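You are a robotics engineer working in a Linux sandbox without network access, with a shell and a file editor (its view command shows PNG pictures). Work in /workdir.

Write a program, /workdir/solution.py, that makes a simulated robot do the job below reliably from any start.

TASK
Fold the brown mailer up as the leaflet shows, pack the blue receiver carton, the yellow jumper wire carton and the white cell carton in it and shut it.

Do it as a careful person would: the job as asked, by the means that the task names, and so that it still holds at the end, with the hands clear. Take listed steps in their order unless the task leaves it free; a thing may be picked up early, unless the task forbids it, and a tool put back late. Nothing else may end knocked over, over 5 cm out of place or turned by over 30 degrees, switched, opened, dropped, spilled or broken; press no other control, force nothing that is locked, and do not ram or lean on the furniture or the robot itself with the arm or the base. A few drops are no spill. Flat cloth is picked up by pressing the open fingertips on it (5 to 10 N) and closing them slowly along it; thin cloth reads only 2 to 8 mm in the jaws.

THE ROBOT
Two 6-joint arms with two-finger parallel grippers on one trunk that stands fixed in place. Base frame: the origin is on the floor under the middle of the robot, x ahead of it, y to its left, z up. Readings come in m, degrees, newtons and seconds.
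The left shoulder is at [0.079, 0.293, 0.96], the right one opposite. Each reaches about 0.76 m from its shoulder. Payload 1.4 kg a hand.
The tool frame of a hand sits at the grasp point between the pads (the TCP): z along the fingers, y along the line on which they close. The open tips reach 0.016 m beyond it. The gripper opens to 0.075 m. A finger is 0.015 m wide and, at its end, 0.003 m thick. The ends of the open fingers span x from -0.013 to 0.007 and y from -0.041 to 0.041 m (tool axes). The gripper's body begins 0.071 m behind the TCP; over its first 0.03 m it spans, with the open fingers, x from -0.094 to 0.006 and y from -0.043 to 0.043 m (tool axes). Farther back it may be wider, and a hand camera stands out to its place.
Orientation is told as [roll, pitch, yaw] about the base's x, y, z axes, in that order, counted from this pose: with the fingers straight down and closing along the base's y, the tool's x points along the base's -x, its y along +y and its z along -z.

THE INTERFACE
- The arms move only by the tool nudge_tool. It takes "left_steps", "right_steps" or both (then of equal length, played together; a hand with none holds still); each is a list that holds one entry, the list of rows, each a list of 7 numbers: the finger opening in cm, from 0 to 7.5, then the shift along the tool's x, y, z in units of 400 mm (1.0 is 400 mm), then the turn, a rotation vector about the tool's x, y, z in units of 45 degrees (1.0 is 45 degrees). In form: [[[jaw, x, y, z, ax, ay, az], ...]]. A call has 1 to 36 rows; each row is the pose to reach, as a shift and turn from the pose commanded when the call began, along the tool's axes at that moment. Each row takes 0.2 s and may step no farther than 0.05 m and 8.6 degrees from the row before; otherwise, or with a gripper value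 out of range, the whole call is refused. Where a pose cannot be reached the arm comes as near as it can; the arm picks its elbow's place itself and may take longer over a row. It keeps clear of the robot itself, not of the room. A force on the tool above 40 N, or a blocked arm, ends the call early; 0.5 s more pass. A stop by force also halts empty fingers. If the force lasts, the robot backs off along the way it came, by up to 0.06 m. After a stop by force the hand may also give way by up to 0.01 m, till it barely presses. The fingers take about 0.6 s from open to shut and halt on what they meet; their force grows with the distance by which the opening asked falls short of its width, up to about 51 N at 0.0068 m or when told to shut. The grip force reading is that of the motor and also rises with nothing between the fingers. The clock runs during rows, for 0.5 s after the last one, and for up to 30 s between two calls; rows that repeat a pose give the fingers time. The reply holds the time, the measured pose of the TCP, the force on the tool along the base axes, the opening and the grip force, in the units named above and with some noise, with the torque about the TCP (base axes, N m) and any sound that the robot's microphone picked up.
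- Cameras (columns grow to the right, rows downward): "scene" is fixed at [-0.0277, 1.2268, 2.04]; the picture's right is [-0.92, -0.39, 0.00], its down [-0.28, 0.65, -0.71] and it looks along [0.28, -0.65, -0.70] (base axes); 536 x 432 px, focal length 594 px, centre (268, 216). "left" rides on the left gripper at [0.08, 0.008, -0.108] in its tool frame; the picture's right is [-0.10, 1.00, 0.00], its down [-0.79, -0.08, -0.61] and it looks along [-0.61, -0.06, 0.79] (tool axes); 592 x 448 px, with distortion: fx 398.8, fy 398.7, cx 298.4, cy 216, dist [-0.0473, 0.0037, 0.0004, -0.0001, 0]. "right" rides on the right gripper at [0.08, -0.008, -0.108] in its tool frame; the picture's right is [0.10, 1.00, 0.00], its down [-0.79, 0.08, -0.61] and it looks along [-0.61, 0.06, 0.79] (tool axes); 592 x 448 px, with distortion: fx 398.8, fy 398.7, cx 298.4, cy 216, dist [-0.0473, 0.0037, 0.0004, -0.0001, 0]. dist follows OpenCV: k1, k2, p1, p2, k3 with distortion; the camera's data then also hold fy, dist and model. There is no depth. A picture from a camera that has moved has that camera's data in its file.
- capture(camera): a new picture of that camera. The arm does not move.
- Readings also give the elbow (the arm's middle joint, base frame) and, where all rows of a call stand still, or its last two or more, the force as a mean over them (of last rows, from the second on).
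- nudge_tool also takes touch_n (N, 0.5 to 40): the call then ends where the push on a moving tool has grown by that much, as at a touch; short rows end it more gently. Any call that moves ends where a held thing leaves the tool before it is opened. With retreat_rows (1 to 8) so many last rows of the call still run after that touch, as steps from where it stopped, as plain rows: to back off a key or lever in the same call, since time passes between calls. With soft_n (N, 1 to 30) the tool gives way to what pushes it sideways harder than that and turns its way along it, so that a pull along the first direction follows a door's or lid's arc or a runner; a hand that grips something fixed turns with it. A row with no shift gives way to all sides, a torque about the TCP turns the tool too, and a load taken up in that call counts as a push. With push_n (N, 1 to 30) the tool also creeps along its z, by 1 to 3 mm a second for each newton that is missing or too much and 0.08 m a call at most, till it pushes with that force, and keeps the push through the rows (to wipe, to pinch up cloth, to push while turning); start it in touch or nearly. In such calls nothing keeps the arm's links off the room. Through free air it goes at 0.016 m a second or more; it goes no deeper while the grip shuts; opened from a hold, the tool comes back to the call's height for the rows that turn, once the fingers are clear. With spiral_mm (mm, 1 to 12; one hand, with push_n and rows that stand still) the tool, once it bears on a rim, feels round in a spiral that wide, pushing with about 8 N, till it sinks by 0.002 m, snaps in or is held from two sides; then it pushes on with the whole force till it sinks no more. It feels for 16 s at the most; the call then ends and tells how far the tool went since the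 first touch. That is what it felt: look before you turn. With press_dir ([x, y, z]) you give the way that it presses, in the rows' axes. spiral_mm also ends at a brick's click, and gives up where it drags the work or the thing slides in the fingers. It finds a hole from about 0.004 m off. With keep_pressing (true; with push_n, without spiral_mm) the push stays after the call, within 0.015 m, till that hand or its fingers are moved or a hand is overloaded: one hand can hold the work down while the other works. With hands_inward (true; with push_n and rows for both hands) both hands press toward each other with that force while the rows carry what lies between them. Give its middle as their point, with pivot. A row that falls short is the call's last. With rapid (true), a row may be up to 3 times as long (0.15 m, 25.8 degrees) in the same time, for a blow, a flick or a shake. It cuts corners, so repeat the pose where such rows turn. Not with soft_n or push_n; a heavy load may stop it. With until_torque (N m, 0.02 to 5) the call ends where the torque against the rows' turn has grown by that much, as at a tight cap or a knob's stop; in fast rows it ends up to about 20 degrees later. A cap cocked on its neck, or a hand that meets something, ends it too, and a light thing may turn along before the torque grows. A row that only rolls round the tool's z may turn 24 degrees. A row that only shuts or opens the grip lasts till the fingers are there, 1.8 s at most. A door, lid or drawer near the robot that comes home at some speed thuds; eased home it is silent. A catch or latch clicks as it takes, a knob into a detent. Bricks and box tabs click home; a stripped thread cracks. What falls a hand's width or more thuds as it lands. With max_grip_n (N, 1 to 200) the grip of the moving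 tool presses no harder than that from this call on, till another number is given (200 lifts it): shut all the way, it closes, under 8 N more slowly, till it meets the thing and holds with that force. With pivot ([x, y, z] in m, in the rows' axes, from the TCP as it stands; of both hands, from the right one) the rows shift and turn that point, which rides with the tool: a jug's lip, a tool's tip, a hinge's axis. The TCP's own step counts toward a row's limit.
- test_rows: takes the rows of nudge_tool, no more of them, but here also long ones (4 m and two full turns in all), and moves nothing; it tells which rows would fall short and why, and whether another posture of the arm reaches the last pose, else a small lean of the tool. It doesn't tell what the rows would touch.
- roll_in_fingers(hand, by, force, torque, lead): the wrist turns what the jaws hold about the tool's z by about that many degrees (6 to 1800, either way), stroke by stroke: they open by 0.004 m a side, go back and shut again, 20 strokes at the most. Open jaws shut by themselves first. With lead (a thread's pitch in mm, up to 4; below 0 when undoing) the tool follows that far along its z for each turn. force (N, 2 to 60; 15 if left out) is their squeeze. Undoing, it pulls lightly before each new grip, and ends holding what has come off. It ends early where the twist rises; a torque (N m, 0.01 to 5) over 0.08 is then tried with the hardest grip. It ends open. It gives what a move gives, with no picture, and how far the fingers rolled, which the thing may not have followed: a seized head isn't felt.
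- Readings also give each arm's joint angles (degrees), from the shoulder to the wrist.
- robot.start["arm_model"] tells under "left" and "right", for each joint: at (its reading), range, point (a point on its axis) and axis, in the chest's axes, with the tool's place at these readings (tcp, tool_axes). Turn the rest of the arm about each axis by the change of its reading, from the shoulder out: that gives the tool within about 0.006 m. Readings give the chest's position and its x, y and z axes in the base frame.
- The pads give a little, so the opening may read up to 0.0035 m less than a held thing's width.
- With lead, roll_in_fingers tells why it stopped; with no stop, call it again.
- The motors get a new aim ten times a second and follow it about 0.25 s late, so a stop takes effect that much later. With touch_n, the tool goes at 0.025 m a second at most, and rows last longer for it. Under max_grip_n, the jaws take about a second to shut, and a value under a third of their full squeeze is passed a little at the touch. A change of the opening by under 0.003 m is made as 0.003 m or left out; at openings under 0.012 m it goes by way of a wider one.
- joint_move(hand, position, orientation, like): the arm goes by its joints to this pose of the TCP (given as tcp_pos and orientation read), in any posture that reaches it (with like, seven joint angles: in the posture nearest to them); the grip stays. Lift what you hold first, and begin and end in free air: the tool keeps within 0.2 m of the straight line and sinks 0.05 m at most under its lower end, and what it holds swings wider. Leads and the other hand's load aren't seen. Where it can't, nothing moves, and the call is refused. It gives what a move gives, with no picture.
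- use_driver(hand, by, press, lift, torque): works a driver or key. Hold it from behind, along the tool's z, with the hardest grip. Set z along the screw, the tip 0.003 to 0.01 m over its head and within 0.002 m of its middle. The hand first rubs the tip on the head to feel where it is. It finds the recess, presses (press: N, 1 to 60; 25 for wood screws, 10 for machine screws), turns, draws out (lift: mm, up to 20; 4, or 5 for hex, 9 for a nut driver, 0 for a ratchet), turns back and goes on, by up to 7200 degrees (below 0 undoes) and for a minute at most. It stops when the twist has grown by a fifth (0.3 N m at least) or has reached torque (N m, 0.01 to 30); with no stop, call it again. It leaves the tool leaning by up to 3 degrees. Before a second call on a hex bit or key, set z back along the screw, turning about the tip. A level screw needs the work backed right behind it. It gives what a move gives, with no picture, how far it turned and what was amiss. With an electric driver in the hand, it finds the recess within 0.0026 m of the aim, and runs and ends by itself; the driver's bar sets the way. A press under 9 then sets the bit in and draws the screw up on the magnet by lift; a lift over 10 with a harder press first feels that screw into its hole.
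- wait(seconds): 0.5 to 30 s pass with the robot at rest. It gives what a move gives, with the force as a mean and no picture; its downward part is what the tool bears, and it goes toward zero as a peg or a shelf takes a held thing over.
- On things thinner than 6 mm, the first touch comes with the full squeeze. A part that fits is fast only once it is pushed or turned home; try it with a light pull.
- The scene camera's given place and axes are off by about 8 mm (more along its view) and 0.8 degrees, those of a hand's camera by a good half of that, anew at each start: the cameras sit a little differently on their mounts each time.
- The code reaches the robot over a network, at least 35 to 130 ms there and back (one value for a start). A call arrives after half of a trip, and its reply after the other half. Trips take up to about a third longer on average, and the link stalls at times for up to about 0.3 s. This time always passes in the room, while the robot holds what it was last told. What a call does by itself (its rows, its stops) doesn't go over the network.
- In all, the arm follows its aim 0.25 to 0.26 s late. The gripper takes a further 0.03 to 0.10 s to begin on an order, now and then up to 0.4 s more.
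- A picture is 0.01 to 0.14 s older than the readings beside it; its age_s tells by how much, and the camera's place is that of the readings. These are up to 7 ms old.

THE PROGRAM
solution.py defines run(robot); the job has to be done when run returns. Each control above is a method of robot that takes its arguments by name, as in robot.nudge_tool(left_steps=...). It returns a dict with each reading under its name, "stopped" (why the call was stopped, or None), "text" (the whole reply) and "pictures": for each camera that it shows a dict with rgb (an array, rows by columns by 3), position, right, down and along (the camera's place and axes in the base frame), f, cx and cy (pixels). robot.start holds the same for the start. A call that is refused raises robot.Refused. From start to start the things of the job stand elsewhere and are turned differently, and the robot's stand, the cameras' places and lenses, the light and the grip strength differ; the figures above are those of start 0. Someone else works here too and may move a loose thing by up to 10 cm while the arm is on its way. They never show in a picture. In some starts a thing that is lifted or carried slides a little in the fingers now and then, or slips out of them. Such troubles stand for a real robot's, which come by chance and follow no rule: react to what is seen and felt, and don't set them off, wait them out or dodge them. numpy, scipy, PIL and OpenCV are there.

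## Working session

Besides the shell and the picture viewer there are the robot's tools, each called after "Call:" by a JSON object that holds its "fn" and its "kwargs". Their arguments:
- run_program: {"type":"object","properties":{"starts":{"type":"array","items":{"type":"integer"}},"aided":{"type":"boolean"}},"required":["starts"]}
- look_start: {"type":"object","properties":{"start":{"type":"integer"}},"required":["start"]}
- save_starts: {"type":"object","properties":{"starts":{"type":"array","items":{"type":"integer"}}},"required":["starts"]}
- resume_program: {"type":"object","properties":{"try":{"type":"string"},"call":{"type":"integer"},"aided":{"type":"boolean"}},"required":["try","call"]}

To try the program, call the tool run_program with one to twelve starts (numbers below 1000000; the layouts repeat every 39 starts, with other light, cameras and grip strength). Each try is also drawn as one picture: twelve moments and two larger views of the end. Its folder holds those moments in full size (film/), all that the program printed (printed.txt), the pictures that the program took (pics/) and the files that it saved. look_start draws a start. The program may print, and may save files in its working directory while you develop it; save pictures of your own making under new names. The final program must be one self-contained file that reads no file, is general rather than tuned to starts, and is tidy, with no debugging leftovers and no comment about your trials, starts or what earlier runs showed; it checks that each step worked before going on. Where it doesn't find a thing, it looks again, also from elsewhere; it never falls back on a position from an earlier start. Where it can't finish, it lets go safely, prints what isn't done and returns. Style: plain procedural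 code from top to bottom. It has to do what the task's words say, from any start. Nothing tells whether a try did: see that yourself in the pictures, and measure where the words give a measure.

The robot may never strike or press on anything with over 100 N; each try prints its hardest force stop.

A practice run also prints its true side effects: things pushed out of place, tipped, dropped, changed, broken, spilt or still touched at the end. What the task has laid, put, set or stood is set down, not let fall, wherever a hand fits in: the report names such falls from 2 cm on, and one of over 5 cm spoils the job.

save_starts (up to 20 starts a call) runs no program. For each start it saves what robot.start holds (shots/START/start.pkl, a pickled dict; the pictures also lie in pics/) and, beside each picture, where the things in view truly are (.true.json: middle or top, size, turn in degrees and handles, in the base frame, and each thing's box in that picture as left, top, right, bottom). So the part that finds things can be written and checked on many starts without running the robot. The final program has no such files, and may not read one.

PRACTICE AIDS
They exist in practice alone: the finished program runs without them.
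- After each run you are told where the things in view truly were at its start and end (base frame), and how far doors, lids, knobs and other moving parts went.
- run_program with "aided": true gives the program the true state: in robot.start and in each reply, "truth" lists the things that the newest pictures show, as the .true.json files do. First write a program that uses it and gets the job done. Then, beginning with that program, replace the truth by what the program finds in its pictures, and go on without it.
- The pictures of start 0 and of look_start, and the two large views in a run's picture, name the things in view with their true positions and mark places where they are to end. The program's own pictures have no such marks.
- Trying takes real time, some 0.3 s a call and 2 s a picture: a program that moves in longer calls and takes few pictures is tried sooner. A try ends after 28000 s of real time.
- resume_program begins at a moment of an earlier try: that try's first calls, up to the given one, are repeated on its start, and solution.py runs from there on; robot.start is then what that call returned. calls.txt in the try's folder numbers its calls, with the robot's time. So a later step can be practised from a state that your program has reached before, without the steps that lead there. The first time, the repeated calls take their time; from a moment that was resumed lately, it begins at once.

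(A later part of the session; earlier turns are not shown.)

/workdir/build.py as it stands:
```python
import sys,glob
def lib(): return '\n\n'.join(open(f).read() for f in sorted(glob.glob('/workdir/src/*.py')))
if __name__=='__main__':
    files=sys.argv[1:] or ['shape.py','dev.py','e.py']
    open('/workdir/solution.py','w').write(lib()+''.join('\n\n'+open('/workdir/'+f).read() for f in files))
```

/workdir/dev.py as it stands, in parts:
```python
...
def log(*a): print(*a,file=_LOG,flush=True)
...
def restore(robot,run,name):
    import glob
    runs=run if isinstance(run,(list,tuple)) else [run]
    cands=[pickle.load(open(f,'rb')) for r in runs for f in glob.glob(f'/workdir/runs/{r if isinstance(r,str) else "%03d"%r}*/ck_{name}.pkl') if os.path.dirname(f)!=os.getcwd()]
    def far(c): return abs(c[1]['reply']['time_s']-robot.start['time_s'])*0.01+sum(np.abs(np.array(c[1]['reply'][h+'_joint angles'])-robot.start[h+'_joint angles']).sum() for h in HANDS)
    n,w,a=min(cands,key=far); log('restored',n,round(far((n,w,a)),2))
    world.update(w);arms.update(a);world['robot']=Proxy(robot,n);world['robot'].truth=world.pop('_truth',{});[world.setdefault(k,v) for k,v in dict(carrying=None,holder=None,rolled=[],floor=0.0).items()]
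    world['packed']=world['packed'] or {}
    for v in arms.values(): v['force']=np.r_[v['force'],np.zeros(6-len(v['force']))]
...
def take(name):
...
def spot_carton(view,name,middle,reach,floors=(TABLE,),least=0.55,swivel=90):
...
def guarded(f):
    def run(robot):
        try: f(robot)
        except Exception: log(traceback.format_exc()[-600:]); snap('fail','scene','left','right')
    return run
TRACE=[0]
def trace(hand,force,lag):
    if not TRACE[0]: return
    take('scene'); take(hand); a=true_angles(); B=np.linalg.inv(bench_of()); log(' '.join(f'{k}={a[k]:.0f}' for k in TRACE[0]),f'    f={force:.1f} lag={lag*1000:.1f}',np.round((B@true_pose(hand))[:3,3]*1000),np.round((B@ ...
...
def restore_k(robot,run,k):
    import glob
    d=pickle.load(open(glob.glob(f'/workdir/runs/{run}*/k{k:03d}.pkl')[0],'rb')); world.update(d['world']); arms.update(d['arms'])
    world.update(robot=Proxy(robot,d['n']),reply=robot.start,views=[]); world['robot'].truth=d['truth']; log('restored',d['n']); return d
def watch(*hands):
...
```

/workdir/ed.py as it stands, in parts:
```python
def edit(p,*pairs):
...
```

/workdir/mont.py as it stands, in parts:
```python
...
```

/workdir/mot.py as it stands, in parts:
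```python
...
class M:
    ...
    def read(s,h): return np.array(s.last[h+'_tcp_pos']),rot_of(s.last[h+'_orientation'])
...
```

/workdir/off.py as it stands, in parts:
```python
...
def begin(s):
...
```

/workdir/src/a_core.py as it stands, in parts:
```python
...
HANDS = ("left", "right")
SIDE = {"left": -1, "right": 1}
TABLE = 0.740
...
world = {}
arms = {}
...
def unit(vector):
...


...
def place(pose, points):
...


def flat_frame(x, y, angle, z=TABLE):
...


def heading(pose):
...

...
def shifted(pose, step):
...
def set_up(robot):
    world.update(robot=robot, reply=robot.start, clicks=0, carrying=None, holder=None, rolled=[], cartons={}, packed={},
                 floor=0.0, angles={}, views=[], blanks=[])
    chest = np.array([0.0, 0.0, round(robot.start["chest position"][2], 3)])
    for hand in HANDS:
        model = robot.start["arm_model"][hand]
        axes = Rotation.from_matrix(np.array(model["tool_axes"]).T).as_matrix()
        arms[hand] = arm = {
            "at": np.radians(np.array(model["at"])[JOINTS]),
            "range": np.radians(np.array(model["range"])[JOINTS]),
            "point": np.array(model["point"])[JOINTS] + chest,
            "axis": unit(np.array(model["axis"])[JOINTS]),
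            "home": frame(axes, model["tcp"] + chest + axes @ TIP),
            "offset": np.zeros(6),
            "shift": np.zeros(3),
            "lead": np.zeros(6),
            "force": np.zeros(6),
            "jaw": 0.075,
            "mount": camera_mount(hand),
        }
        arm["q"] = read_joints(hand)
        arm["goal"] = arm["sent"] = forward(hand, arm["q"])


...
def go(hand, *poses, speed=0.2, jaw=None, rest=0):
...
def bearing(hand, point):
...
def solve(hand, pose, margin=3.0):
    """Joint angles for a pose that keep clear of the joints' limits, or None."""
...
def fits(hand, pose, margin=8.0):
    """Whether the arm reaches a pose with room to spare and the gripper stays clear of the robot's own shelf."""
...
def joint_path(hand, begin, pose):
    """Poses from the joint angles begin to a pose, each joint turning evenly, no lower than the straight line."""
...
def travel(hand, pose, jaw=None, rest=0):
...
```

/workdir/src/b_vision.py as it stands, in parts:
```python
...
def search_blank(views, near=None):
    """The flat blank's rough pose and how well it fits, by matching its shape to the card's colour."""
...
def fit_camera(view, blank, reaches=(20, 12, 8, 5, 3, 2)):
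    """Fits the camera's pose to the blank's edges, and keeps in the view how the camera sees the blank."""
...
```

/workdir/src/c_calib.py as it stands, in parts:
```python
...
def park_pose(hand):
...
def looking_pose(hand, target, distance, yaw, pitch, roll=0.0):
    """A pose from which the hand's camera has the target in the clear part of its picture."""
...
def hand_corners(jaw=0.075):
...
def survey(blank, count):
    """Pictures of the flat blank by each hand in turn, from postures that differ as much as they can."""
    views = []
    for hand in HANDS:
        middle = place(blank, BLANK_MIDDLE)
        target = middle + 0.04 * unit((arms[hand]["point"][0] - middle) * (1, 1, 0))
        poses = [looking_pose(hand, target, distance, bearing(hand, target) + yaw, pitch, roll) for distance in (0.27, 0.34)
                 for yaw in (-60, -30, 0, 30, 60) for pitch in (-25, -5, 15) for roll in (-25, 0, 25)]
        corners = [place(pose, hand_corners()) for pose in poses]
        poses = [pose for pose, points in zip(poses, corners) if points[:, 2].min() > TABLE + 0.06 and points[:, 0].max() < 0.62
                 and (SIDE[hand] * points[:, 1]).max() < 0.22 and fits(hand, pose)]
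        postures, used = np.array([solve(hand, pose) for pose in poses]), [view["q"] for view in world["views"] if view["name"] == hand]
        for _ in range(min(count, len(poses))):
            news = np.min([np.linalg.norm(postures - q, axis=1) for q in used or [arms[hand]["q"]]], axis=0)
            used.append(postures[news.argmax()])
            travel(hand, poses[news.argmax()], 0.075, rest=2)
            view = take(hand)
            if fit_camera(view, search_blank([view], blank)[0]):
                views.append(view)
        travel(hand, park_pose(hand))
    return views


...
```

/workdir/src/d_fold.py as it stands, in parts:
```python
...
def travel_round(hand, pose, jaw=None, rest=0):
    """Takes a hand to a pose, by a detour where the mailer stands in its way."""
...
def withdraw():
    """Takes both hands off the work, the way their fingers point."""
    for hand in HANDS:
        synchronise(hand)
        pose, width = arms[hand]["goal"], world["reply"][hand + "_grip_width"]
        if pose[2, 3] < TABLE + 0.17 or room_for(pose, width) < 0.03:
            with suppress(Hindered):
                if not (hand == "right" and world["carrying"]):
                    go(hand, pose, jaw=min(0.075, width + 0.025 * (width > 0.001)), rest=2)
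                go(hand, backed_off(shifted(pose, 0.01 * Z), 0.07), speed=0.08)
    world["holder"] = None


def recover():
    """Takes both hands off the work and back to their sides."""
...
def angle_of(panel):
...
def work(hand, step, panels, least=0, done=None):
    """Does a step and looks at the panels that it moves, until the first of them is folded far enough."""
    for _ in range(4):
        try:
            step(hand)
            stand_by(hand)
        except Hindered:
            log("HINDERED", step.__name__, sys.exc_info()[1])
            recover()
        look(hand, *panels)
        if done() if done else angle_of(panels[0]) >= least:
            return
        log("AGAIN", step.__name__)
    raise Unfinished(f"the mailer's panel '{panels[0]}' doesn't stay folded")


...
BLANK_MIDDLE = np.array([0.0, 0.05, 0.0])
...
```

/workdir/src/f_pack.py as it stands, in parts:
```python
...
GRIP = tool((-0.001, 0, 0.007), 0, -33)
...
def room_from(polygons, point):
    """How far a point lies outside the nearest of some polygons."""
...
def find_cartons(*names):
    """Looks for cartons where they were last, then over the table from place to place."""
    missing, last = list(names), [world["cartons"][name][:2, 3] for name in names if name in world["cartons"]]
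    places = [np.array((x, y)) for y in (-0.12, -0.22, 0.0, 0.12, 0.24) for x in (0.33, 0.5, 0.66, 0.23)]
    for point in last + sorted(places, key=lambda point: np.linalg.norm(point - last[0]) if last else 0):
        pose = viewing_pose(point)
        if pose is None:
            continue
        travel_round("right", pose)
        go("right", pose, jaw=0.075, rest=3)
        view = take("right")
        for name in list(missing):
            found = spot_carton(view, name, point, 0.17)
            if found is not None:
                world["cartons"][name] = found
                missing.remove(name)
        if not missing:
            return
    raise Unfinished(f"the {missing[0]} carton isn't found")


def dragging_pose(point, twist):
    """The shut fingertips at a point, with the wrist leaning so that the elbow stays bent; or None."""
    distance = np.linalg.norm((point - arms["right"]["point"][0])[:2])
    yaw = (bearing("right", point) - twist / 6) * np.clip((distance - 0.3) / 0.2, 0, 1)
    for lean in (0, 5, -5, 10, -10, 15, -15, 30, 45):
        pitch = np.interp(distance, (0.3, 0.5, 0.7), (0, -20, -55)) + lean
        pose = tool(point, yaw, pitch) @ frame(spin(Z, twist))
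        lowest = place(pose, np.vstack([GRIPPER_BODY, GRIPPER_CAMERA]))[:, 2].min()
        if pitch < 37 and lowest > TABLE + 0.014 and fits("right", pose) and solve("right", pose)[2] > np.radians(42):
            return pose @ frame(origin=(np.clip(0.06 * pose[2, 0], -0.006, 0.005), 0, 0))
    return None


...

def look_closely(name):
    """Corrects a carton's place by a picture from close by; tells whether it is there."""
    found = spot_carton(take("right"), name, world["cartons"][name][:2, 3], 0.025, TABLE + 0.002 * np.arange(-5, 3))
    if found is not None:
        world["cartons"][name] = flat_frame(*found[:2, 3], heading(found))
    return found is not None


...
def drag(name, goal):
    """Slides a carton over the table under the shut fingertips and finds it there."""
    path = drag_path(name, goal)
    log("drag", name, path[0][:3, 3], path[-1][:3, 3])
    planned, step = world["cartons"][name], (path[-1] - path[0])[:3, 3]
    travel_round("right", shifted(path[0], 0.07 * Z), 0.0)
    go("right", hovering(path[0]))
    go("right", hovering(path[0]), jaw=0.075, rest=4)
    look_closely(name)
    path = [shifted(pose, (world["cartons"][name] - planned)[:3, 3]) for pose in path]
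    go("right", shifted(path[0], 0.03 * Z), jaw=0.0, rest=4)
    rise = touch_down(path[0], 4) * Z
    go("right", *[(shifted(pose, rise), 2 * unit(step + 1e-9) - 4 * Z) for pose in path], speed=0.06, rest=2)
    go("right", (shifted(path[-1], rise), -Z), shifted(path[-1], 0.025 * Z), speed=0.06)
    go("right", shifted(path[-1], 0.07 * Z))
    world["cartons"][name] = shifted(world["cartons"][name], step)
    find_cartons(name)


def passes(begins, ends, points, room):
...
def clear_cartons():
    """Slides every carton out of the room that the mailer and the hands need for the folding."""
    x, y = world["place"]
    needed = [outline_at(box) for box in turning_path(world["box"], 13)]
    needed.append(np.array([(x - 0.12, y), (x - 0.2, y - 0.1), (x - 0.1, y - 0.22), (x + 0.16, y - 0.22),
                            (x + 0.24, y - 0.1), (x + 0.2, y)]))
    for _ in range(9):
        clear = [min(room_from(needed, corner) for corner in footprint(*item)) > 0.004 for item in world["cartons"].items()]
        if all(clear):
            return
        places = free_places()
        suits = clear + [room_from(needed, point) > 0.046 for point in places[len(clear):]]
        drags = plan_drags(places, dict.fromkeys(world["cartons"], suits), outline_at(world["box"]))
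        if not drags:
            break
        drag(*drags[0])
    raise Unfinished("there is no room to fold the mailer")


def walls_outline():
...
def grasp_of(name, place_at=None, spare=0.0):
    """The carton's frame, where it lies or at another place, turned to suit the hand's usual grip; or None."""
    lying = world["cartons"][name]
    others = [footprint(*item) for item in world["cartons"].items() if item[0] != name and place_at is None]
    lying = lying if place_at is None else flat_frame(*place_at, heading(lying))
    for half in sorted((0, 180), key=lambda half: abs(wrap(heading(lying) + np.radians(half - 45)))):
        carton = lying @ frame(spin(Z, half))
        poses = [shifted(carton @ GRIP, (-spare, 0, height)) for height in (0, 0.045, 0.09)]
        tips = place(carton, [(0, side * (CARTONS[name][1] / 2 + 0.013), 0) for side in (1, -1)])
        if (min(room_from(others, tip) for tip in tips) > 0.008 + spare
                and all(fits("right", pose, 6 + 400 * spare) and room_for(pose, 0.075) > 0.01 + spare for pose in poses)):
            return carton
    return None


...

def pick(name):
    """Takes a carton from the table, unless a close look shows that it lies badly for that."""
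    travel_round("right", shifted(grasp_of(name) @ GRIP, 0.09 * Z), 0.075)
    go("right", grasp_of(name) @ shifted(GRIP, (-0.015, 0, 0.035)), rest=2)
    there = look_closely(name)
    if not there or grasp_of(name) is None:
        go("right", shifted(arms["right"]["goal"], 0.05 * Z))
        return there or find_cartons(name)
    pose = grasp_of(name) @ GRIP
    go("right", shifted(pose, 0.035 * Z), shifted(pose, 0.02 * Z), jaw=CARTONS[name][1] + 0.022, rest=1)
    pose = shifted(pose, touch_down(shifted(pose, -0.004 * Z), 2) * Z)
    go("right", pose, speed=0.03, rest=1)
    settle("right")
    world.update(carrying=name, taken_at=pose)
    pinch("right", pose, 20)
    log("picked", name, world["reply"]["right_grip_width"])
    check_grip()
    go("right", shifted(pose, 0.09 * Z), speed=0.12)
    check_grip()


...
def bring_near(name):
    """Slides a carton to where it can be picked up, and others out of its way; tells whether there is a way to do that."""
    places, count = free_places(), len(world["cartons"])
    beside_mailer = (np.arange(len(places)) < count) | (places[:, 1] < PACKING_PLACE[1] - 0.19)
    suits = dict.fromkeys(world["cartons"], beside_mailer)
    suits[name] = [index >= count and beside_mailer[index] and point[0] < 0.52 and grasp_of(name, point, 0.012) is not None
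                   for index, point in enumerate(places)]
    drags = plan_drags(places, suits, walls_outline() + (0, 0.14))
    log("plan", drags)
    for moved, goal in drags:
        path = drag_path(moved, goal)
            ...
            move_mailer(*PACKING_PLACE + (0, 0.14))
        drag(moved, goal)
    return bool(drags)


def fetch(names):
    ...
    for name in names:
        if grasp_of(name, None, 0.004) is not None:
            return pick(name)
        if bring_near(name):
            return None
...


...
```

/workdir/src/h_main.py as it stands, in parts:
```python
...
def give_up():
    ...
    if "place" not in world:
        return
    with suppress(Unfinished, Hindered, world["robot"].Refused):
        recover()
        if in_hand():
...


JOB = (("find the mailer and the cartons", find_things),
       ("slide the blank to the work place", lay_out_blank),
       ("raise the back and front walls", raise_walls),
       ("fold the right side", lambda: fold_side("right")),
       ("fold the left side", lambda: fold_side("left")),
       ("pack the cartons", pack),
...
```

Call:
{"fn": "resume_program", "kwargs": {"try": "113_start216", "call": 600, "aided": true}}

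```text
start 216: the program ran to its end; ended at 1528 s after 175 calls; force stops 0; side effects: none; picture: runs/116_start216/film.png
truly, at the start (base frame, m): brown mailer middle [0.405, 0.147, 0.741], turned -102.0 degrees; blue receiver carton middle [0.476, -0.077, 0.748], turned -8.0 degrees; brown mailer inside top [0.409, 0.146, 0.743], turned -102.0 degrees; yellow jumper wire carton middle [0.603, -0.146, 0.748], turned -170.0 degrees; white cell carton middle [0.695, -0.034, 0.749], turned -34.0 degrees; brown mailer front wall middle [0.321, 0.165, 0.741], turned to -0.0 degrees (shut 90.0, open 0.0); brown mailer left front ear middle [0.345, 0.273, 0.741], turned to -0.0 degrees (shut 90.0, open 0.0); brown mailer right front ear middle [0.3, 0.056, 0.741], turned to -0.0 degrees (shut 90.0, open 0.0); brown mailer left outer wall middle [0.43, 0.267, 0.741], turned to -0.0 degrees (shut 90.0, open 0.0); brown mailer back wall middle [0.489, 0.13, 0.741], turned to -0.0 degrees (shut 90.0, open 0.0); brown mailer right outer wall middle [0.38, 0.027, 0.741], turned to -0.0 degrees (shut 90.0, open 0.0); brown mailer left wall top middle [0.437, 0.301, 0.741], turned to 0.0 degrees (shut 90.0, open 0.0); brown mailer right wall top middle [0.373, -0.007, 0.741], turned to 0.0 degrees (shut 90.0, open 0.0); brown mailer left back ear middle [0.51, 0.239, 0.741], turned to 0.0 degrees (shut 90.0, open 0.0); brown mailer right back ear middle [0.464, 0.021, 0.741], turned to 0.0 degrees (shut 90.0, open 0.0); brown mailer left inner wall middle [0.444, 0.335, 0.741], turned to 0.0 degrees (shut 90.0, open 0.0)
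truly, at the end (base frame, m): brown mailer middle [0.419, 0.074, 0.741], turned -90.0 degrees; blue receiver carton middle [0.422, 0.117, 0.751], turned -89.0 degrees; brown mailer inside top [0.423, 0.074, 0.743], turned -90.0 degrees; yellow jumper wire carton middle [0.422, 0.024, 0.751], turned 89.0 degrees; white cell carton middle [0.68, -0.04, 0.749], turned -35.0 degrees; brown mailer right lid wing middle [0.474, -0.029, 0.857], turned to 0.0 degrees (shut 90.0, open 0.0); mailer leaflet middle [0.878, 0.045, 0.873], turned -91.0 degrees; brown mailer lid middle [0.475, 0.073, 0.857], turned to -0.4 degrees (shut 90.0, open 0.0); brown mailer back wall middle [0.474, 0.073, 0.773], turned to 89.4 degrees (shut 90.0, open 0.0); brown mailer right wall top middle [0.419, -0.014, 0.805], turned to 80.4 degrees (shut 90.0, open 0.0); brown mailer right outer wall middle [0.419, -0.017, 0.773], turned to 89.6 degrees (shut 90.0, open 0.0); brown mailer right inner wall middle [0.419, -0.01, 0.775], turned to 98.9 degrees (shut 90.0, open 0.0); brown mailer tuck flap middle [0.476, 0.073, 0.937], turned to 0.3 degrees (shut 90.0, open 0.0); brown mailer left lid wing middle [0.476, 0.176, 0.857], turned to 0.0 degrees (shut 90.0, open 0.0); brown mailer left wall top middle [0.42, 0.162, 0.804], turned to 91.2 degrees (shut 90.0, open 0.0); brown mailer left outer wall middle [0.42, 0.165, 0.773], turned to 89.6 degrees (shut 90.0, open 0.0)
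truly, parts that move: brown mailer front wall turns from 90 (shut) to 0 (open) degrees: -0 at the start, -0 to 89.4 on the way, 89.4 at the end; brown mailer left front ear turns from 90 (shut) to 0 (open) degrees: -0 at the start, -0 to -0 on the way, -0 at the end; brown mailer right front ear turns from 90 (shut) to 0 (open) degrees: -0 at the start, -0 to -0 on the way, -0 at the end; brown mailer left outer wall turns from 90 (shut) to 0 (open) degrees: -0 at the start, -0 to 89.6 on the way, 89.6 at the end; brown mailer back wall turns from 90 (shut) to 0 (open) degrees: -0 at the start, -0 to 89.4 on the way, 89.4 at the end; brown mailer right outer wall turns from 90 (shut) to 0 (open) degrees: -0 at the start, -0 to 89.6 on the way, 89.6 at the end; brown mailer left wall top turns from 90 (shut) to 0 (open) degrees: 0 at the start, 0 to 91.2 on the way, 91.2 at the end; brown mailer right wall top turns from 90 (shut) to 0 (open) degrees: 0 at the start, 0 to 80.4 on the way, 80.4 at the end
```

```bash
cd /workdir; cut -c1-200 runs/116_start216/log.txt | grep -v '^touch'
```

```text
restored 600
TRIAL -90 -55 0.02 4 from [ 0.698 -0.035] moved 17 elbow 76.0
skip -90 -65 0.008912519213903236
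TRIAL -90 -50 0.02 4 from [ 0.682 -0.042] moved 16 elbow 79.0
skip 0 -54 0.009250564826352004
skip 0 -54 0.009250564826352004
TRIAL 0 -50 0.02 4 from [ 0.667 -0.048] moved 0 elbow 70.0
TRIAL 0 -50 -0.015 4 from [ 0.667 -0.048] moved 0 elbow 75.0
TRIAL 0 -46 0.02 4 from [ 0.667 -0.048] moved 4 elbow 62.0
TRIAL 0 -46 -0.015 4 from [ 0.664 -0.05 ] moved 2 elbow 70.0
TRIAL 0 -42 0.02 4 from [ 0.666 -0.049] moved 11 elbow 54.0
TRIAL 0 -42 -0.015 4 from [ 0.656 -0.053] moved 23 elbow 66.0
skip -90 -70 0.0013653428140593116
skip -90 -70 0.0013653428140593116
TRIAL -90 -60 0.02 4 from [ 0.677 -0.044] moved 17 elbow 89.0
TRIAL -90 -60 -0.015 4 from [ 0.661 -0.051] moved 17 elbow 99.0
TRIAL -90 -45 0.02 4 from [ 0.677 -0.044] moved 14 elbow 75.0
TRIAL -90 -45 -0.015 4 from [ 0.664 -0.049] moved 14 elbow 86.0
TRIAL -90 -35 0.02 4 from [ 0.677 -0.043] moved 14 elbow 58.0
TRIAL -90 -35 -0.015 4 from [ 0.664 -0.049] moved 21 elbow 72.0
```

```bash
cd /workdir; head -12 runs/113_start218/log.txt | cut -c1-420; grep -n -A3 -E 'carton white \[ ?0\.(404|185|4)' runs/113_start216/log.txt | cut -c1-120 | head -20; grep -E -A3 '^drag white' runs/109_start20/log.txt runs/109_start12/log.txt | cut -c1-130; R=runs/113_start216; python3 mont.py 3 0.8 $R/s071_carton_r.png $R/s096_carton_r.png runs/113_start218/s001*
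```

```text
search 0.5397607684135437
  ! 9  left hand out of reach, approached as far as the arm can: row 14 (row 14: the arm would meet the robot's body; short by 0.007 m and 4.0 degrees)
vel
    follow(hand, joint_path(hand, arms[hand]["q"], pose), 0.25, jaw, rest)
    ~~~~~~^^^^^^^^^^^^^^^^^^^^^^^^^^^^^^^^^^^^^^^^^^^^^^^^^^^^^^^^^^^^^^^^
  File "solution.py", line 366, in follow
    go(hand, *path, speed=speed, jaw=jaw, rest=rest)
    ~~^^^^^^^^^^^^^^^^^^^^^^^^^^^^^^^^^^^^^^^^^^^^^^
  File "solution.py", line 305, in go
    move({hand: list(poses)}, speed, jaw, rest)
    ~~~~^^^^^^^^^^^^^^^^^^^^^^^^^^^^^^^^^^^^^^^
  File "solution.py", line 2359, in move
230:carton white [0.404 0.118 0.74 ] err [-280.8  169.4] 47.7
231-  fit 0.98
232-look r   err [-1.5  1.2] -0.1 moved [ 0. -0.]
233-  carton yellow 0.78
--
288:carton white [ 0.185 -0.254  0.74 ] err [-500.1 -202.1] 7.7
289-  fit 0.98
290-look l   err [ 3.4 -1. ] -0.3 moved [ 4. 41.]
291-  fit 0.99
runs/109_start20/log.txt:drag white [ 0.7111 -0.0309  0.758 ] [ 0.5089 -0.147   0.758 ]
runs/109_start20/log.txt-  carton white 0.92
runs/109_start20/log.txt-carton white [ 0.718 -0.024  0.738] err [ 3.  -2.4] 0.8
runs/109_start20/log.txt-touch 0.1
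--
runs/109_start12/log.txt:drag white [ 0.7473 -0.0381  0.758 ] [ 0.5182 -0.163   0.758 ]
runs/109_start12/log.txt-  carton white 0.92
runs/109_start12/log.txt-carton white [ 0.75  -0.034  0.742] err [ 3.3 -4.1] 0.5
runs/109_start12/log.txt-touch 1.1
```

View /workdir/v/a.png

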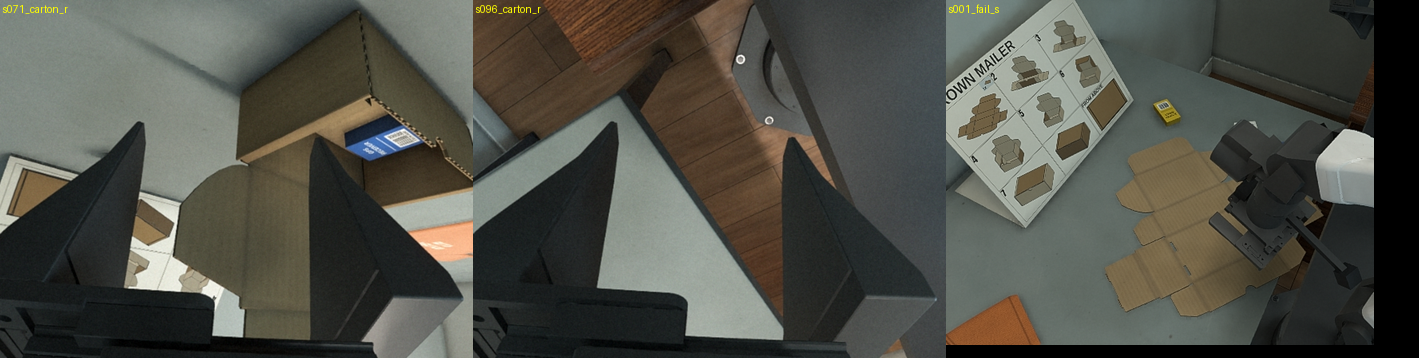

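```bash
cd /workdir; cat > o41.py <<'E'
import glob,re,numpy as np
sc={}
for f in sorted(glob.glob('runs/*/log.txt')):
    run=f.split('/')[1]
    if int(run[:3])<99: continue
    L=open(f).read().split('\n')
    for i,l in enumerate(L):
        m=re.match(r'drag (\w+) \[(.*?)\] \[(.*?)\]',l)
        if not m: continue
        s=None
        for l2 in L[i+1:i+8]:
            m2=re.match(r'  carton \w+ ([\d.]+)',l2)
            if m2: s=float(m2[1])
            if l2.startswith('touch'):
                sc.setdefault(m[1],[]).append(s or 0)
                if (s or 0)<0.65: print(run,m[1],m[2],s,l2)
                break
for k,v in sc.items(): print(k,np.sort(v))
E
python3 o41.py; sed -n 222,231p runs/113_start216/log.txt | cut -c1-100; sed -n 280,289p runs/113_start216/log.txt | cut -c1-100; cat runs/1[01]*/log.txt | grep -E '^  carton white' | awk '{print $3}' | sort -n | uniq -c | awk '{printf "%s:%s ",$2,$1}'
```

```text
099_start7 blue  0.3812 -0.0737  0.7579 None touch -17.3
113_start216 blue  0.477  -0.0712  0.7588 None touch -20.1
113_start216 white  0.6978 -0.0349  0.7624 0.55 touch -3.6
113_start216 white  0.6986 -0.0358  0.7624 0.52 touch -3.9
113_start216 white  0.6986 -0.0358  0.7624 0.53 touch -3.7
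113_start216 white  0.6986 -0.0358  0.7624 0.55 touch -3.5
113_start216 white 0.4076 0.1276 0.7608 None touch -19.8
yellow [0.85 0.86 0.87 0.87 0.88 0.88 0.88 0.88 0.88 0.88 0.88 0.88 0.88 0.88
 0.88 0.88 0.88 0.88 0.88 0.88 0.88 0.88 0.88 0.89 0.89 0.89 0.89 0.89]
blue [0.   0.   0.85 0.85 0.86 0.86 0.86 0.86 0.86 0.86 0.86 0.86 0.86 0.86
 0.86 0.86 0.86 0.87 0.87 0.87 0.87 0.87 0.87]
white [0.   0.52 0.53 0.55 0.55 0.67 0.84 0.86 0.9  0.9  0.9  0.9  0.9  0.91
 0.91 0.91 0.91 0.91 0.91 0.91 0.91 0.91 0.91 0.91 0.92 0.92 0.92 0.92
 0.92 0.92 0.92 0.92 0.92]
    blue [ 3. 43.] 1 0.751 0 est [ 3. 43.] 1 age 0
    yellow [  3. -50.] 179 0.751 0 est [  4. -50.] -1 age 0
plan [('white', array([ 0.515 , -0.1501]))]
drag white [ 0.6986 -0.0358  0.7624] [ 0.5255 -0.1452  0.7599]
  carton white 0.55
touch -3.5
  carton white 0.52
  carton white 0.6
carton white [0.404 0.118 0.74 ] err [-280.8  169.4] 47.7
  fit 0.98
drag white [0.4076 0.1276 0.7608] [ 0.4011 -0.123   0.7588]
TIGHT way right 1 0.006
touch -19.8
  carton white 0.41
  carton white 0.35
  carton white 0.3
  carton white 0.41
  carton white 0.58
carton white [ 0.185 -0.254  0.74 ] err [-500.1 -202.1] 7.7
  fit 0.98
0.3:1 0.31:1 0.32:1 0.34:1 0.35:1 0.36:1 0.37:1 0.39:1 0.4:1 0.41:5 0.42:1 0.43:1 0.44:2 0.45:1 0.46:1 0.48:4 0.49:2 0.5:2 0.52:3 0.53:1 0.55:2 0.58:1 0.6:1 0.63:1 0.65:1 0.67:1 0.69:1 0.73:1 0.76:1 0.78:1 0.79:1 0.8:3 0.81:1 0.82:1 0.83:3 0.84:1 0.86:3 0.87:2 0.9:14 0.91:27 0.92:20 0.93:2 0.96:12 0.97:9 
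```

```bash
cd /workdir; cat > o42.py <<'E'
exec(open('/workdir/off.py').read())
import sys
import truth as T
def poses_of(blank,hand,lim):
    middle = place(blank, BLANK_MIDDLE)
    target = middle + 0.04 * unit((arms[hand]["point"][0] - middle) * (1, 1, 0))
    poses = [looking_pose(hand, target, distance, bearing(hand, target) + yaw, pitch, roll) for distance in (0.27, 0.34)
             for yaw in (-60, -30, 0, 30, 60) for pitch in (-25, -5, 15) for roll in (-25, 0, 25)]
    corners = [place(pose, hand_corners()) for pose in poses]
    return [pose for pose, points in zip(poses, corners) if points[:, 2].min() > TABLE + 0.06 and points[:, 0].max() < 0.62 and points[:,0].min()>lim
             and (SIDE[hand] * points[:, 1]).max() < 0.22 and fits(hand, pose)]
for s in range(39):
    V=begin(s); blank,score=search_blank(list(V.values()))
    out=[]
    for hand in HANDS:
      for lim in (0,0.17):
        poses=poses_of(blank,hand,lim); arms[hand]['q']=solve(hand,park_pose(hand))
        postures=np.array([solve(hand,p) for p in poses]); used=[]; q=arms[hand]['q']; worst=(1,)
        for _ in range(min(5,len(poses))):
            news=np.min([np.linalg.norm(postures - u, axis=1) for u in used or [arms[hand]["q"]]], axis=0)
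            used.append(postures[news.argmax()])
            for p in joint_path(hand,q,poses[news.argmax()]):
                c=place(p,hand_corners()); k=c[:,0].argmin()
                if c[k,0]<worst[0]: worst=tuple(c[k])
            q=used[-1]
        out.append((len(poses),np.round(worst,2).tolist()))
    print(s,place(blank,BLANK_MIDDLE)[:2],*out,flush=True)
E
timeout 560 python3 o42.py
```

```text
0 [0.37 0.19] (43, [0.11, 0.39, 0.98]) (32, [0.15, 0.35, 1.05]) (25, [0.15, -0.09, 0.94]) (23, [0.17, -0.35, 1.08])
1 [0.51 0.1 ] (54, [0.16, 0.35, 1.05]) (52, [0.16, 0.35, 1.05]) (33, [0.16, -0.35, 1.09]) (31, [0.16, -0.35, 1.09])
2 [0.48 0.11] (52, [0.16, 0.35, 1.05]) (48, [0.16, 0.35, 1.05]) (34, [0.14, 0.0, 0.93]) (30, [0.16, -0.35, 1.08])
3 [0.42 0.17] (48, [0.14, 0.01, 0.97]) (43, [0.15, 0.35, 1.08]) (26, [0.17, -0.35, 1.08]) (26, [0.17, -0.35, 1.08])
4 [0.5  0.15] (54, [0.16, 0.35, 1.05]) (49, [0.16, 0.35, 1.05]) (31, [0.16, 0.03, 0.93]) (29, [0.17, -0.35, 1.09])
5 [ 0.42 -0.01] (44, [0.13, 0.2, 0.94]) (39, [0.16, 0.35, 1.08]) (43, [0.16, -0.35, 1.08]) (39, [0.16, -0.35, 1.08])
6 [0.47 0.18] (50, [0.14, 0.26, 0.97]) (48, [0.15, 0.35, 1.05]) (29, [0.14, 0.07, 0.94]) (26, [0.17, -0.35, 1.08])
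7 [0.43 0.14] (47, [0.13, 0.0, 0.97]) (44, [0.15, 0.35, 1.08]) (29, [0.17, -0.35, 1.09]) (29, [0.17, -0.35, 1.09])
8 [0.37 0.14] (45, [0.13, 0.22, 0.97]) (35, [0.15, 0.23, 1.04]) (36, [0.13, -0.01, 1.01]) (29, [0.16, -0.01, 0.96])
9 [0.33 0.17] (35, [0.12, 0.25, 0.98]) (25, [0.15, 0.35, 1.05]) (30, [0.13, 0.01, 0.96]) (23, [0.17, -0.37, 1.09])
10 [0.44 0.17] (51, [0.15, 0.35, 1.05]) (45, [0.15, 0.35, 1.08]) (26, [0.17, -0.35, 1.08]) (25, [0.17, -0.35, 1.08])
11 [0.38 0.25] (43, [0.12, 0.37, 1.02]) (34, [0.14, 0.4, 0.98]) (18, [0.17, -0.35, 1.09]) (17, [0.17, -0.35, 1.09])
12 [0.5 0.1] (54, [0.16, 0.35, 1.05]) (50, [0.16, 0.35, 1.05]) (34, [0.15, 0.0, 0.93]) (32, [0.16, -0.35, 1.09])
13 [0.46 0.1 ] (51, [0.14, -0.01, 0.95]) (45, [0.16, 0.35, 1.05]) (35, [0.14, 0.12, 0.97]) (33, [0.16, -0.35, 1.08])
14 [0.53 0.16] (54, [0.16, 0.35, 1.05]) (54, [0.16, 0.35, 1.05]) (24, [0.17, -0.35, 1.08]) (24, [0.17, -0.35, 1.08])
15 [0.47 0.07] (50, [0.15, -0.03, 0.95]) (44, [0.16, 0.35, 1.05]) (41, [0.17, -0.35, 1.06]) (39, [0.17, -0.35, 1.06])
16 [0.48 0.14] (53, [0.15, 0.35, 1.05]) (48, [0.15, 0.35, 1.05]) (33, [0.14, 0.02, 0.93]) (29, [0.17, -0.35, 1.09])
17 [0.41 0.13] (45, [0.15, 0.2, 0.96]) (39, [0.16, 0.35, 1.05]) (34, [0.15, -0.02, 1.01]) (32, [0.17, -0.35, 1.09])
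18 [0.49 0.14] (54, [0.16, 0.35, 1.05]) (49, [0.16, 0.35, 1.05]) (33, [0.15, 0.02, 0.93]) (29, [0.17, -0.35, 1.09])
19 [0.45 0.17] (50, [0.15, 0.35, 1.05]) (46, [0.15, 0.35, 1.05]) (26, [0.17, -0.37, 1.09]) (25, [0.17, -0.37, 1.09])
20 [0.5 0.2] (56, [0.15, 0.35, 1.05]) (50, [0.15, 0.35, 1.05]) (23, [0.18, -0.35, 1.08]) (22, [0.18, -0.35, 1.08])
21 [0.47 0.17] (50, [0.14, 0.26, 0.97]) (48, [0.15, 0.35, 1.05]) (29, [0.14, 0.07, 0.94]) (26, [0.17, -0.35, 1.08])
22 [0.43 0.18] (51, [0.15, 0.35, 1.05]) (44, [0.15, 0.35, 1.08]) (25, [0.17, -0.35, 1.08]) (25, [0.17, -0.35, 1.08])
23 [0.37 0.15] (45, [0.13, 0.35, 1.0]) (34, [0.14, 0.24, 1.04]) (36, [0.13, -0.0, 1.01]) (32, [0.16, 0.01, 0.96])
24 [0.45 0.06] (49, [0.13, 0.22, 0.94]) (43, [0.16, 0.35, 1.05]) (40, [0.13, 0.1, 0.97]) (39, [0.16, -0.35, 1.08])
25 [0.33 0.21] (34, [0.12, 0.27, 0.98]) (24, [0.15, 0.35, 1.05]) (23, [0.14, -0.08, 0.94]) (17, [0.17, -0.35, 1.08])
26 [0.39 0.23] (44, [0.12, 0.24, 1.01]) (35, [0.15, 0.26, 1.04]) (21, [0.17, -0.35, 1.08]) (20, [0.17, -0.35, 1.08])
27 [0.47 0.11] (52, [0.15, -0.01, 0.95]) (46, [0.16, 0.35, 1.05]) (33, [0.14, 0.13, 0.97]) (30, [0.16, -0.35, 1.08])
28 [0.47 0.29] (56, [0.15, 0.35, 1.05]) (49, [0.15, 0.35, 1.05]) (5, [0.18, -0.37, 1.07]) (5, [0.18, -0.37, 1.07])
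29 [0.42 0.19] (50, [0.14, 0.03, 0.97]) (42, [0.15, 0.35, 1.08]) (24, [0.17, -0.35, 1.08]) (24, [0.17, -0.35, 1.08])
30 [0.38 0.12] (46, [0.13, 0.18, 0.97]) (38, [0.16, 0.35, 1.05]) (38, [0.14, -0.02, 1.01]) (31, [0.16, -0.35, 1.08])
31 [0.39 0.23] (44, [0.12, 0.24, 1.01]) (35, [0.15, 0.26, 1.04]) (21, [0.17, -0.35, 1.08]) (20, [0.17, -0.35, 1.08])
32 [0.39 0.16] (49, [0.13, 0.22, 0.96]) (40, [0.15, 0.25, 1.07]) (30, [0.15, -0.02, 1.01]) (28, [0.16, -0.01, 0.98])
33 [0.41 0.11] (44, [0.15, 0.18, 0.97]) (39, [0.16, 0.35, 1.05]) (37, [0.16, -0.05, 1.01]) (35, [0.16, -0.35, 1.09])
34 [0.47 0.33] (56, [0.13, 0.33, 0.97]) (50, [0.15, 0.35, 1.05]) (2, [0.18, -0.35, 1.07]) (2, [0.18, -0.35, 1.07])
35 [0.38 0.14] (48, [0.11, 0.28, 0.94]) (39, [0.15, 0.24, 1.07]) (37, [0.14, -0.01, 1.01]) (33, [0.16, -0.35, 1.09])
36 [0.44 0.23] (51, [0.15, 0.35, 1.05]) (44, [0.15, 0.35, 1.05]) (19, [0.17, -0.35, 1.08]) (18, [0.17, -0.35, 1.08])
37 [0.51 0.19] (54, [0.16, 0.35, 1.05]) (50, [0.16, 0.35, 1.05]) (23, [0.18, -0.35, 1.08]) (23, [0.18, -0.35, 1.08])
38 [0.39 0.24] (46, [0.11, 0.26, 0.99]) (34, [0.15, 0.35, 1.05]) (20, [0.15, 0.06, 1.01]) (19, [0.17, -0.35, 1.09])
```

```bash
cd /workdir; cat ed.py; cat > /tmp/p1.py <<'E'
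import sys; sys.path.insert(0,'/workdir')
from ed import edit
edit('src/c_calib.py',
 ('''        target = middle + 0.04 * unit((arms[hand]["point"][0] - middle) * (1, 1, 0))
''','''        home = (arms[hand]["point"][0] - middle) * (1, 1, 0)
        target = middle + max(0.04, np.linalg.norm(home) - 0.62) * unit(home)
'''),
 ('''        poses = [pose for pose, points in zip(poses, corners) if points[:, 2].min() > TABLE + 0.06 and points[:, 0].max() < 0.62
                 and (SIDE[hand] * points[:, 1]).max() < 0.22 and fits(hand, pose)]
''','''        poses = [pose for pose, (xs, ys, zs) in zip(poses, np.transpose(corners, (0, 2, 1))) if zs.min() > TABLE + 0.06
                 and 0.17 < xs.min() and xs.max() < 0.62 and (SIDE[hand] * ys).max() < 0.22 and fits(hand, pose)]
'''),
 ('''            travel(hand, poses[news.argmax()], 0.075, rest=2)
            view = take(hand)
            if fit_camera(view, search_blank([view], blank)[0]):
                views.append(view)
''','''            with suppress(Hindered):
                travel(hand, poses[news.argmax()], 0.075, rest=2)
                view = take(hand)
                if fit_camera(view, search_blank([view], blank)[0]):
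                    views.append(view)
'''))
edit('src/f_pack.py',
 ('''            if found is not None:
                world["cartons"][name] = found
                missing.remove(name)
''','''            if found is not None and room_from([walls_outline()], found[:2, 3]) > 0:
                world["cartons"][name] = found
                missing.remove(name)
'''),
 ('''    """The shut fingertips at a point, with the wrist leaning so that the elbow stays bent; or None."""
''','''    """The shut fingertips at a point, with the wrist leaning so that the elbow stays bent; or None.
    Without a twist, only a slight lean keeps the pads on the carton."""
'''),
 ('''        if pitch < 37 and lowest > TABLE + 0.014 and fits("right", pose) and solve("right", pose)[2] > np.radians(42):
''','''        if ((twist or pitch > -37) and pitch < 37 and lowest > TABLE + 0.014 and fits("right", pose)
                and solve("right", pose)[2] > np.radians(42)):
'''),
 ('''    """Corrects a carton's place by a picture from close by; tells whether it is there."""
    found = spot_carton(take("right"), name, world["cartons"][name][:2, 3], 0.025, TABLE + 0.002 * np.arange(-5, 3))
    if found is not None:
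        world["cartons"][name] = flat_frame(*found[:2, 3], heading(found))
    return found is not None
''','''    """Corrects a carton's place by a picture from close by; tells whether it is there, and else finds it anew."""
    found = spot_carton(take("right"), name, world["cartons"][name][:2, 3], 0.025, TABLE + 0.002 * np.arange(-5, 3))
    if found is None:
        go("right", shifted(arms["right"]["goal"], 0.05 * Z))
        find_cartons(name)
        return False
    world["cartons"][name] = flat_frame(*found[:2, 3], heading(found))
    return True
'''),
 ('''    """Slides a carton over the table under the shut fingertips and finds it there."""
''','''    """Slides a carton over the table under the shut fingertips and finds it there; tells whether it lay as expected."""
'''),
 ('''    look_closely(name)
    path = [''','''    if not look_closely(name):
        return False
    path = ['''),
 ('''    world["cartons"][name] = shifted(world["cartons"][name], step)
    find_cartons(name)
''','''    world["cartons"][name] = shifted(world["cartons"][name], step)
    find_cartons(name)
    return True
'''),
 ('''        poses = [shifted(carton @ GRIP, (-spare, 0, height)) for height in (0, 0.045, 0.09)]
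''','''        poses = [shifted(carton @ GRIP, (ahead, 0, height)) for height in (0, 0.045, 0.09) for ahead in {-spare, spare}]
'''),
 ('''def pick(name):
    """Takes a carton from the table, unless a close look shows that it lies badly for that."""
    travel_round("right", shifted(grasp_of(name) @ GRIP, 0.09 * Z), 0.075)
    go("right", grasp_of(name) @ shifted(GRIP, (-0.015, 0, 0.035)), rest=2)
    there = look_closely(name)
    if not there or grasp_of(name) is None:
        go("right", shifted(arms["right"]["goal"], 0.05 * Z))
        return there or find_cartons(name)
    pose = grasp_of(name) @ GRIP
''','''def pick(name, carton):
    """Takes a carton from the table, unless a close look shows that it lies badly for that."""
    travel_round("right", shifted(carton @ GRIP, 0.09 * Z), 0.075)
    go("right", carton @ shifted(GRIP, (-0.015, 0, 0.035)), rest=2)
    if not look_closely(name):
        return
    if grasp_of(name) is None:
        go("right", shifted(arms["right"]["goal"], 0.05 * Z))
        return
    pose = grasp_of(name) @ GRIP
'''),
 ('''        drag(moved, goal)
    return bool(drags)
''','''        if not drag(moved, goal):
            break
    return bool(drags)
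'''),
 ('''        if grasp_of(name, None, 0.004) is not None:
            return pick(name)
''','''        carton = grasp_of(name, None, 0.004)
        if carton is not None:
            return pick(name, carton)
'''),
 ('''    for _ in range(9):
        clear = [''','''    for _ in range(12):
        clear = ['''))
edit('src/d_fold.py',
 ('''    """Does a step and looks at the panels that it moves, until the first of them is folded far enough."""
    for _ in range(4):
''','''    """Does a step and looks at the panels that it moves, until the first of them is folded far enough."""
    if (hand, step) in world["done"]:
        return
    for _ in range(4):
'''),
 ('''        if done() if done else angle_of(panels[0]) >= least:
            return
''','''        if done() if done else angle_of(panels[0]) >= least:
            world["done"].append((hand, step))
            return
'''))
edit('src/a_core.py',('floor=0.0, angles={}, views=[], blanks=[])','floor=0.0, angles={}, views=[], blanks=[], done=[])'))
edit('src/h_main.py',
 ('''def run(robot):
    set_up(robot)
    for number, (_, step) in enumerate(JOB):
        try:
            step()
        except (Unfinished, Hindered, robot.Refused) as trouble:
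''','''def insist(stage):
    """Does a stage of the job; where a move is hindered, it clears the hands and goes on from what is done."""
    for _ in range(2):
        with suppress(Hindered):
            return stage()
        log("INSIST")
        if "place" in world:
            recover()
    return stage()


def run(robot):
    set_up(robot)
    for number, (_, stage) in enumerate(JOB):
        try:
            insist(stage)
        except Exception as trouble:
'''),
 ('''    with suppress(Unfinished, Hindered, world["robot"].Refused):
''','''    with suppress(Exception):
'''))
E
python3 /tmp/p1.py; sed -i 's/globals()\[.stage_.+s\](); checkpoint(s)/insist(globals()["stage_"+s]); checkpoint(s)/; s/dict(carrying=None,holder=None,rolled=\[\],floor=0.0)/dict(carrying=None,holder=None,rolled=[],floor=0.0,done=[])/' dev.py; sed -i "s/(hand, step) in world/(hand, step.__name__) in world/; s/append((hand, step))/append((hand, step.__name__))/" src/d_fold.py; sed -i "s/world.update(robot=Proxy(robot,d\['n'\]),reply=robot.start,views=\[\]);/world.update(robot=Proxy(robot,d['n']),reply=robot.start,views=[]); world.setdefault('done',[]);/" dev.py; python3 build.py; cat o32.py; cat o35.py
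```

```text
def edit(p,*pairs):
    s=open(p).read()
    for a,b in pairs:
        if isinstance(a,tuple): a=s[s.index(a[0]):s.index(a[1],s.index(a[0])+1) if a[1] else None]
        assert s.count(a)==1,(p,a,s.count(a)); s=s.replace(a,b)
    open(p,'w').write(s)
# carton logistics on all layouts (kinematic)
import sys
ARG=sys.argv[1:]
exec(open('dry.py').read().split("if __name__")[0])
def play(aims,**o):
    for h,rows in aims.items(): arms[h]['sent'],arms[h]['jaw']=rows[:36][-1]
    setreply(); return ''
EV=[]
def sep(a,b):
    return min(min(room_from([a],p) for p in edgepts(b)),min(room_from([b],p) for p in edgepts(a)))
def edgepts(c): return [p+(q-p)*t for p,q in zip(c,np.roll(c,-1,0)) for t in (0,.25,.5,.75)]
_drag=drag
def drag(name,goal):
    P=world['cartons'][name]; step=np.r_[goal-P[:2,3],0]
    obs=[footprint(*i) for i in world['cartons'].items() if i[0]!=name]; box=[walls_outline()] if world['rolled'] else [outline_at(world['box'])]
    m=min([sep(footprint(name,shifted(P,step*t)),o) for t in np.linspace(0,1,12) for o in obs]+[1]); b=min(sep(footprint(name,shifted(P,step*t)),box[0]) for t in np.linspace(0,1,12))
    EV.append(f"drag {name[0]} {np.linalg.norm(step)*1000:.0f}"+(f" TOUCH {m*1000:.0f}" if m<0.004 else '')+(f" BOX {b*1000:.0f}" if b<0.002 else ''))
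    _drag(name,goal)
_pick=pick
def pick(name):
    EV.append('pick '+name[0]); _pick(name)
_bm=bring_mailer
def bring_mailer(*a): EV.append('box'); _bm(*a)
def log(*a):
    if 'TIGHT' in str(a[0]): EV.append('TIGHT %s'%a[-1])
for s in map(int,ARG) if ARG else range(39):
    begin(s); world['robot']=Fake(); REC.clear(); EV.clear()
    m,T=truth(s); world['box']=flat_frame(*m); world['cartons']={}
    for n in CARTONS:
        t=[v for k,v in T.items() if k.startswith(n)]
        if t: world['cartons'][n]=flat_frame(*t[0]['centre'][:2],np.radians(t[0]['yaw']+90))
    import time; t0=time.time()
    try:
        choose_place()
        for h in HANDS: travel(h,park_pose(h))
        clear_cartons(); EV.append('|')
        world.update(box=flat_frame(0.42,0.07,-np.pi/2),place=PACKING_PLACE,angles=dict(BOXED),rolled=['left','right'])
        _sp=spread
        def spread(name): REC['packed/pack/spread']=1
        pack()
    except Exception as e: EV.append('FAIL '+repr(e))
    print(s,round(time.time()-t0),len(world['packed']),', '.join(EV),flush=True)
# carton logistics on all layouts (kinematic)
import sys
ARG=sys.argv[1:]
exec(open('dry.py').read().split("if __name__")[0])
def play(aims,**o):
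    for h,rows in aims.items(): arms[h]['sent'],arms[h]['jaw']=rows[:36][-1]
    setreply(); return ''
EV=[]
def sep(a,b):
    return min(min(room_from([a],p) for p in edgepts(b)),min(room_from([b],p) for p in edgepts(a)))
def edgepts(c): return [p+(q-p)*t for p,q in zip(c,np.roll(c,-1,0)) for t in (0,.25,.5,.75)]
_drag=drag
def drag(name,goal):
    P=world['cartons'][name]; step=np.r_[goal-P[:2,3],0]
    obs=[footprint(*i) for i in world['cartons'].items() if i[0]!=name]; box=[walls_outline()] if world['rolled'] else [outline_at(world['box'])]
    m=min([sep(footprint(name,shifted(P,step*t)),o) for t in np.linspace(0,1,12) for o in obs]+[1]); b=min(sep(footprint(name,shifted(P,step*t)),box[0]) for t in np.linspace(0,1,12))
    EV.append(f"drag {name[0]} {np.linalg.norm(step)*1000:.0f}"+(f" TOUCH {m*1000:.0f}" if m<0.004 else '')+(f" BOX {b*1000:.0f}" if b<0.002 else ''))
    _drag(name,goal)
_pick=pick
def pick(name):
    EV.append('pick '+name[0]); _pick(name)
_bm=bring_mailer
def bring_mailer(*a): EV.append('box'); _bm(*a)
def log(*a):
    if 'TIGHT' in str(a[0]): EV.append('TIGHT %s'%a[-1])
_f=follow
def follow(hand,path,*a):
    j=a[1] if a[1] is not None else arms[hand]["jaw"]; B=np.linalg.inv(bench_of()); r=[room_for(p,j) for p in path]; k=int(np.argmin(r))
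    if min(r)<0.013: print([f.function for f in inspect.stack()][2:4],len(path),k,round(min(r),3),"from",((B@arms[hand]["goal"])[:3,3]*1000).round(),"at",((B@path[k])[:3,3]*1000).round(),"to",((B@path[-1])[:3,3]*1000).round(),"ends",round(room_for(arms[hand]["goal"],0),3),round(room_for(arms[hand]["goal"],j),3),round(r[-1],3))
    _f(hand,path,*a)
for s in map(int,ARG) if ARG else range(39):
    begin(s); world['robot']=Fake(); REC.clear(); EV.clear()
    m,T=truth(s); world['box']=flat_frame(*m); world['cartons']={}
    for n in CARTONS:
        t=[v for k,v in T.items() if k.startswith(n)]
        if t: world['cartons'][n]=flat_frame(*t[0]['centre'][:2],np.radians(t[0]['yaw']+90))
    import time; t0=time.time()
    try:
        choose_place()
        for h in HANDS: travel(h,park_pose(h))
        clear_cartons(); EV.append('|')
        world.update(box=flat_frame(0.42,0.07,-np.pi/2),place=PACKING_PLACE,angles=dict(BOXED),rolled=['left','right'])
        _sp=spread
        def spread(name): REC['packed/pack/spread']=1
        pack()
    except Exception as e: EV.append('FAIL '+repr(e))
    print(s,round(time.time()-t0),len(world['packed']),', '.join(EV),flush=True)
```

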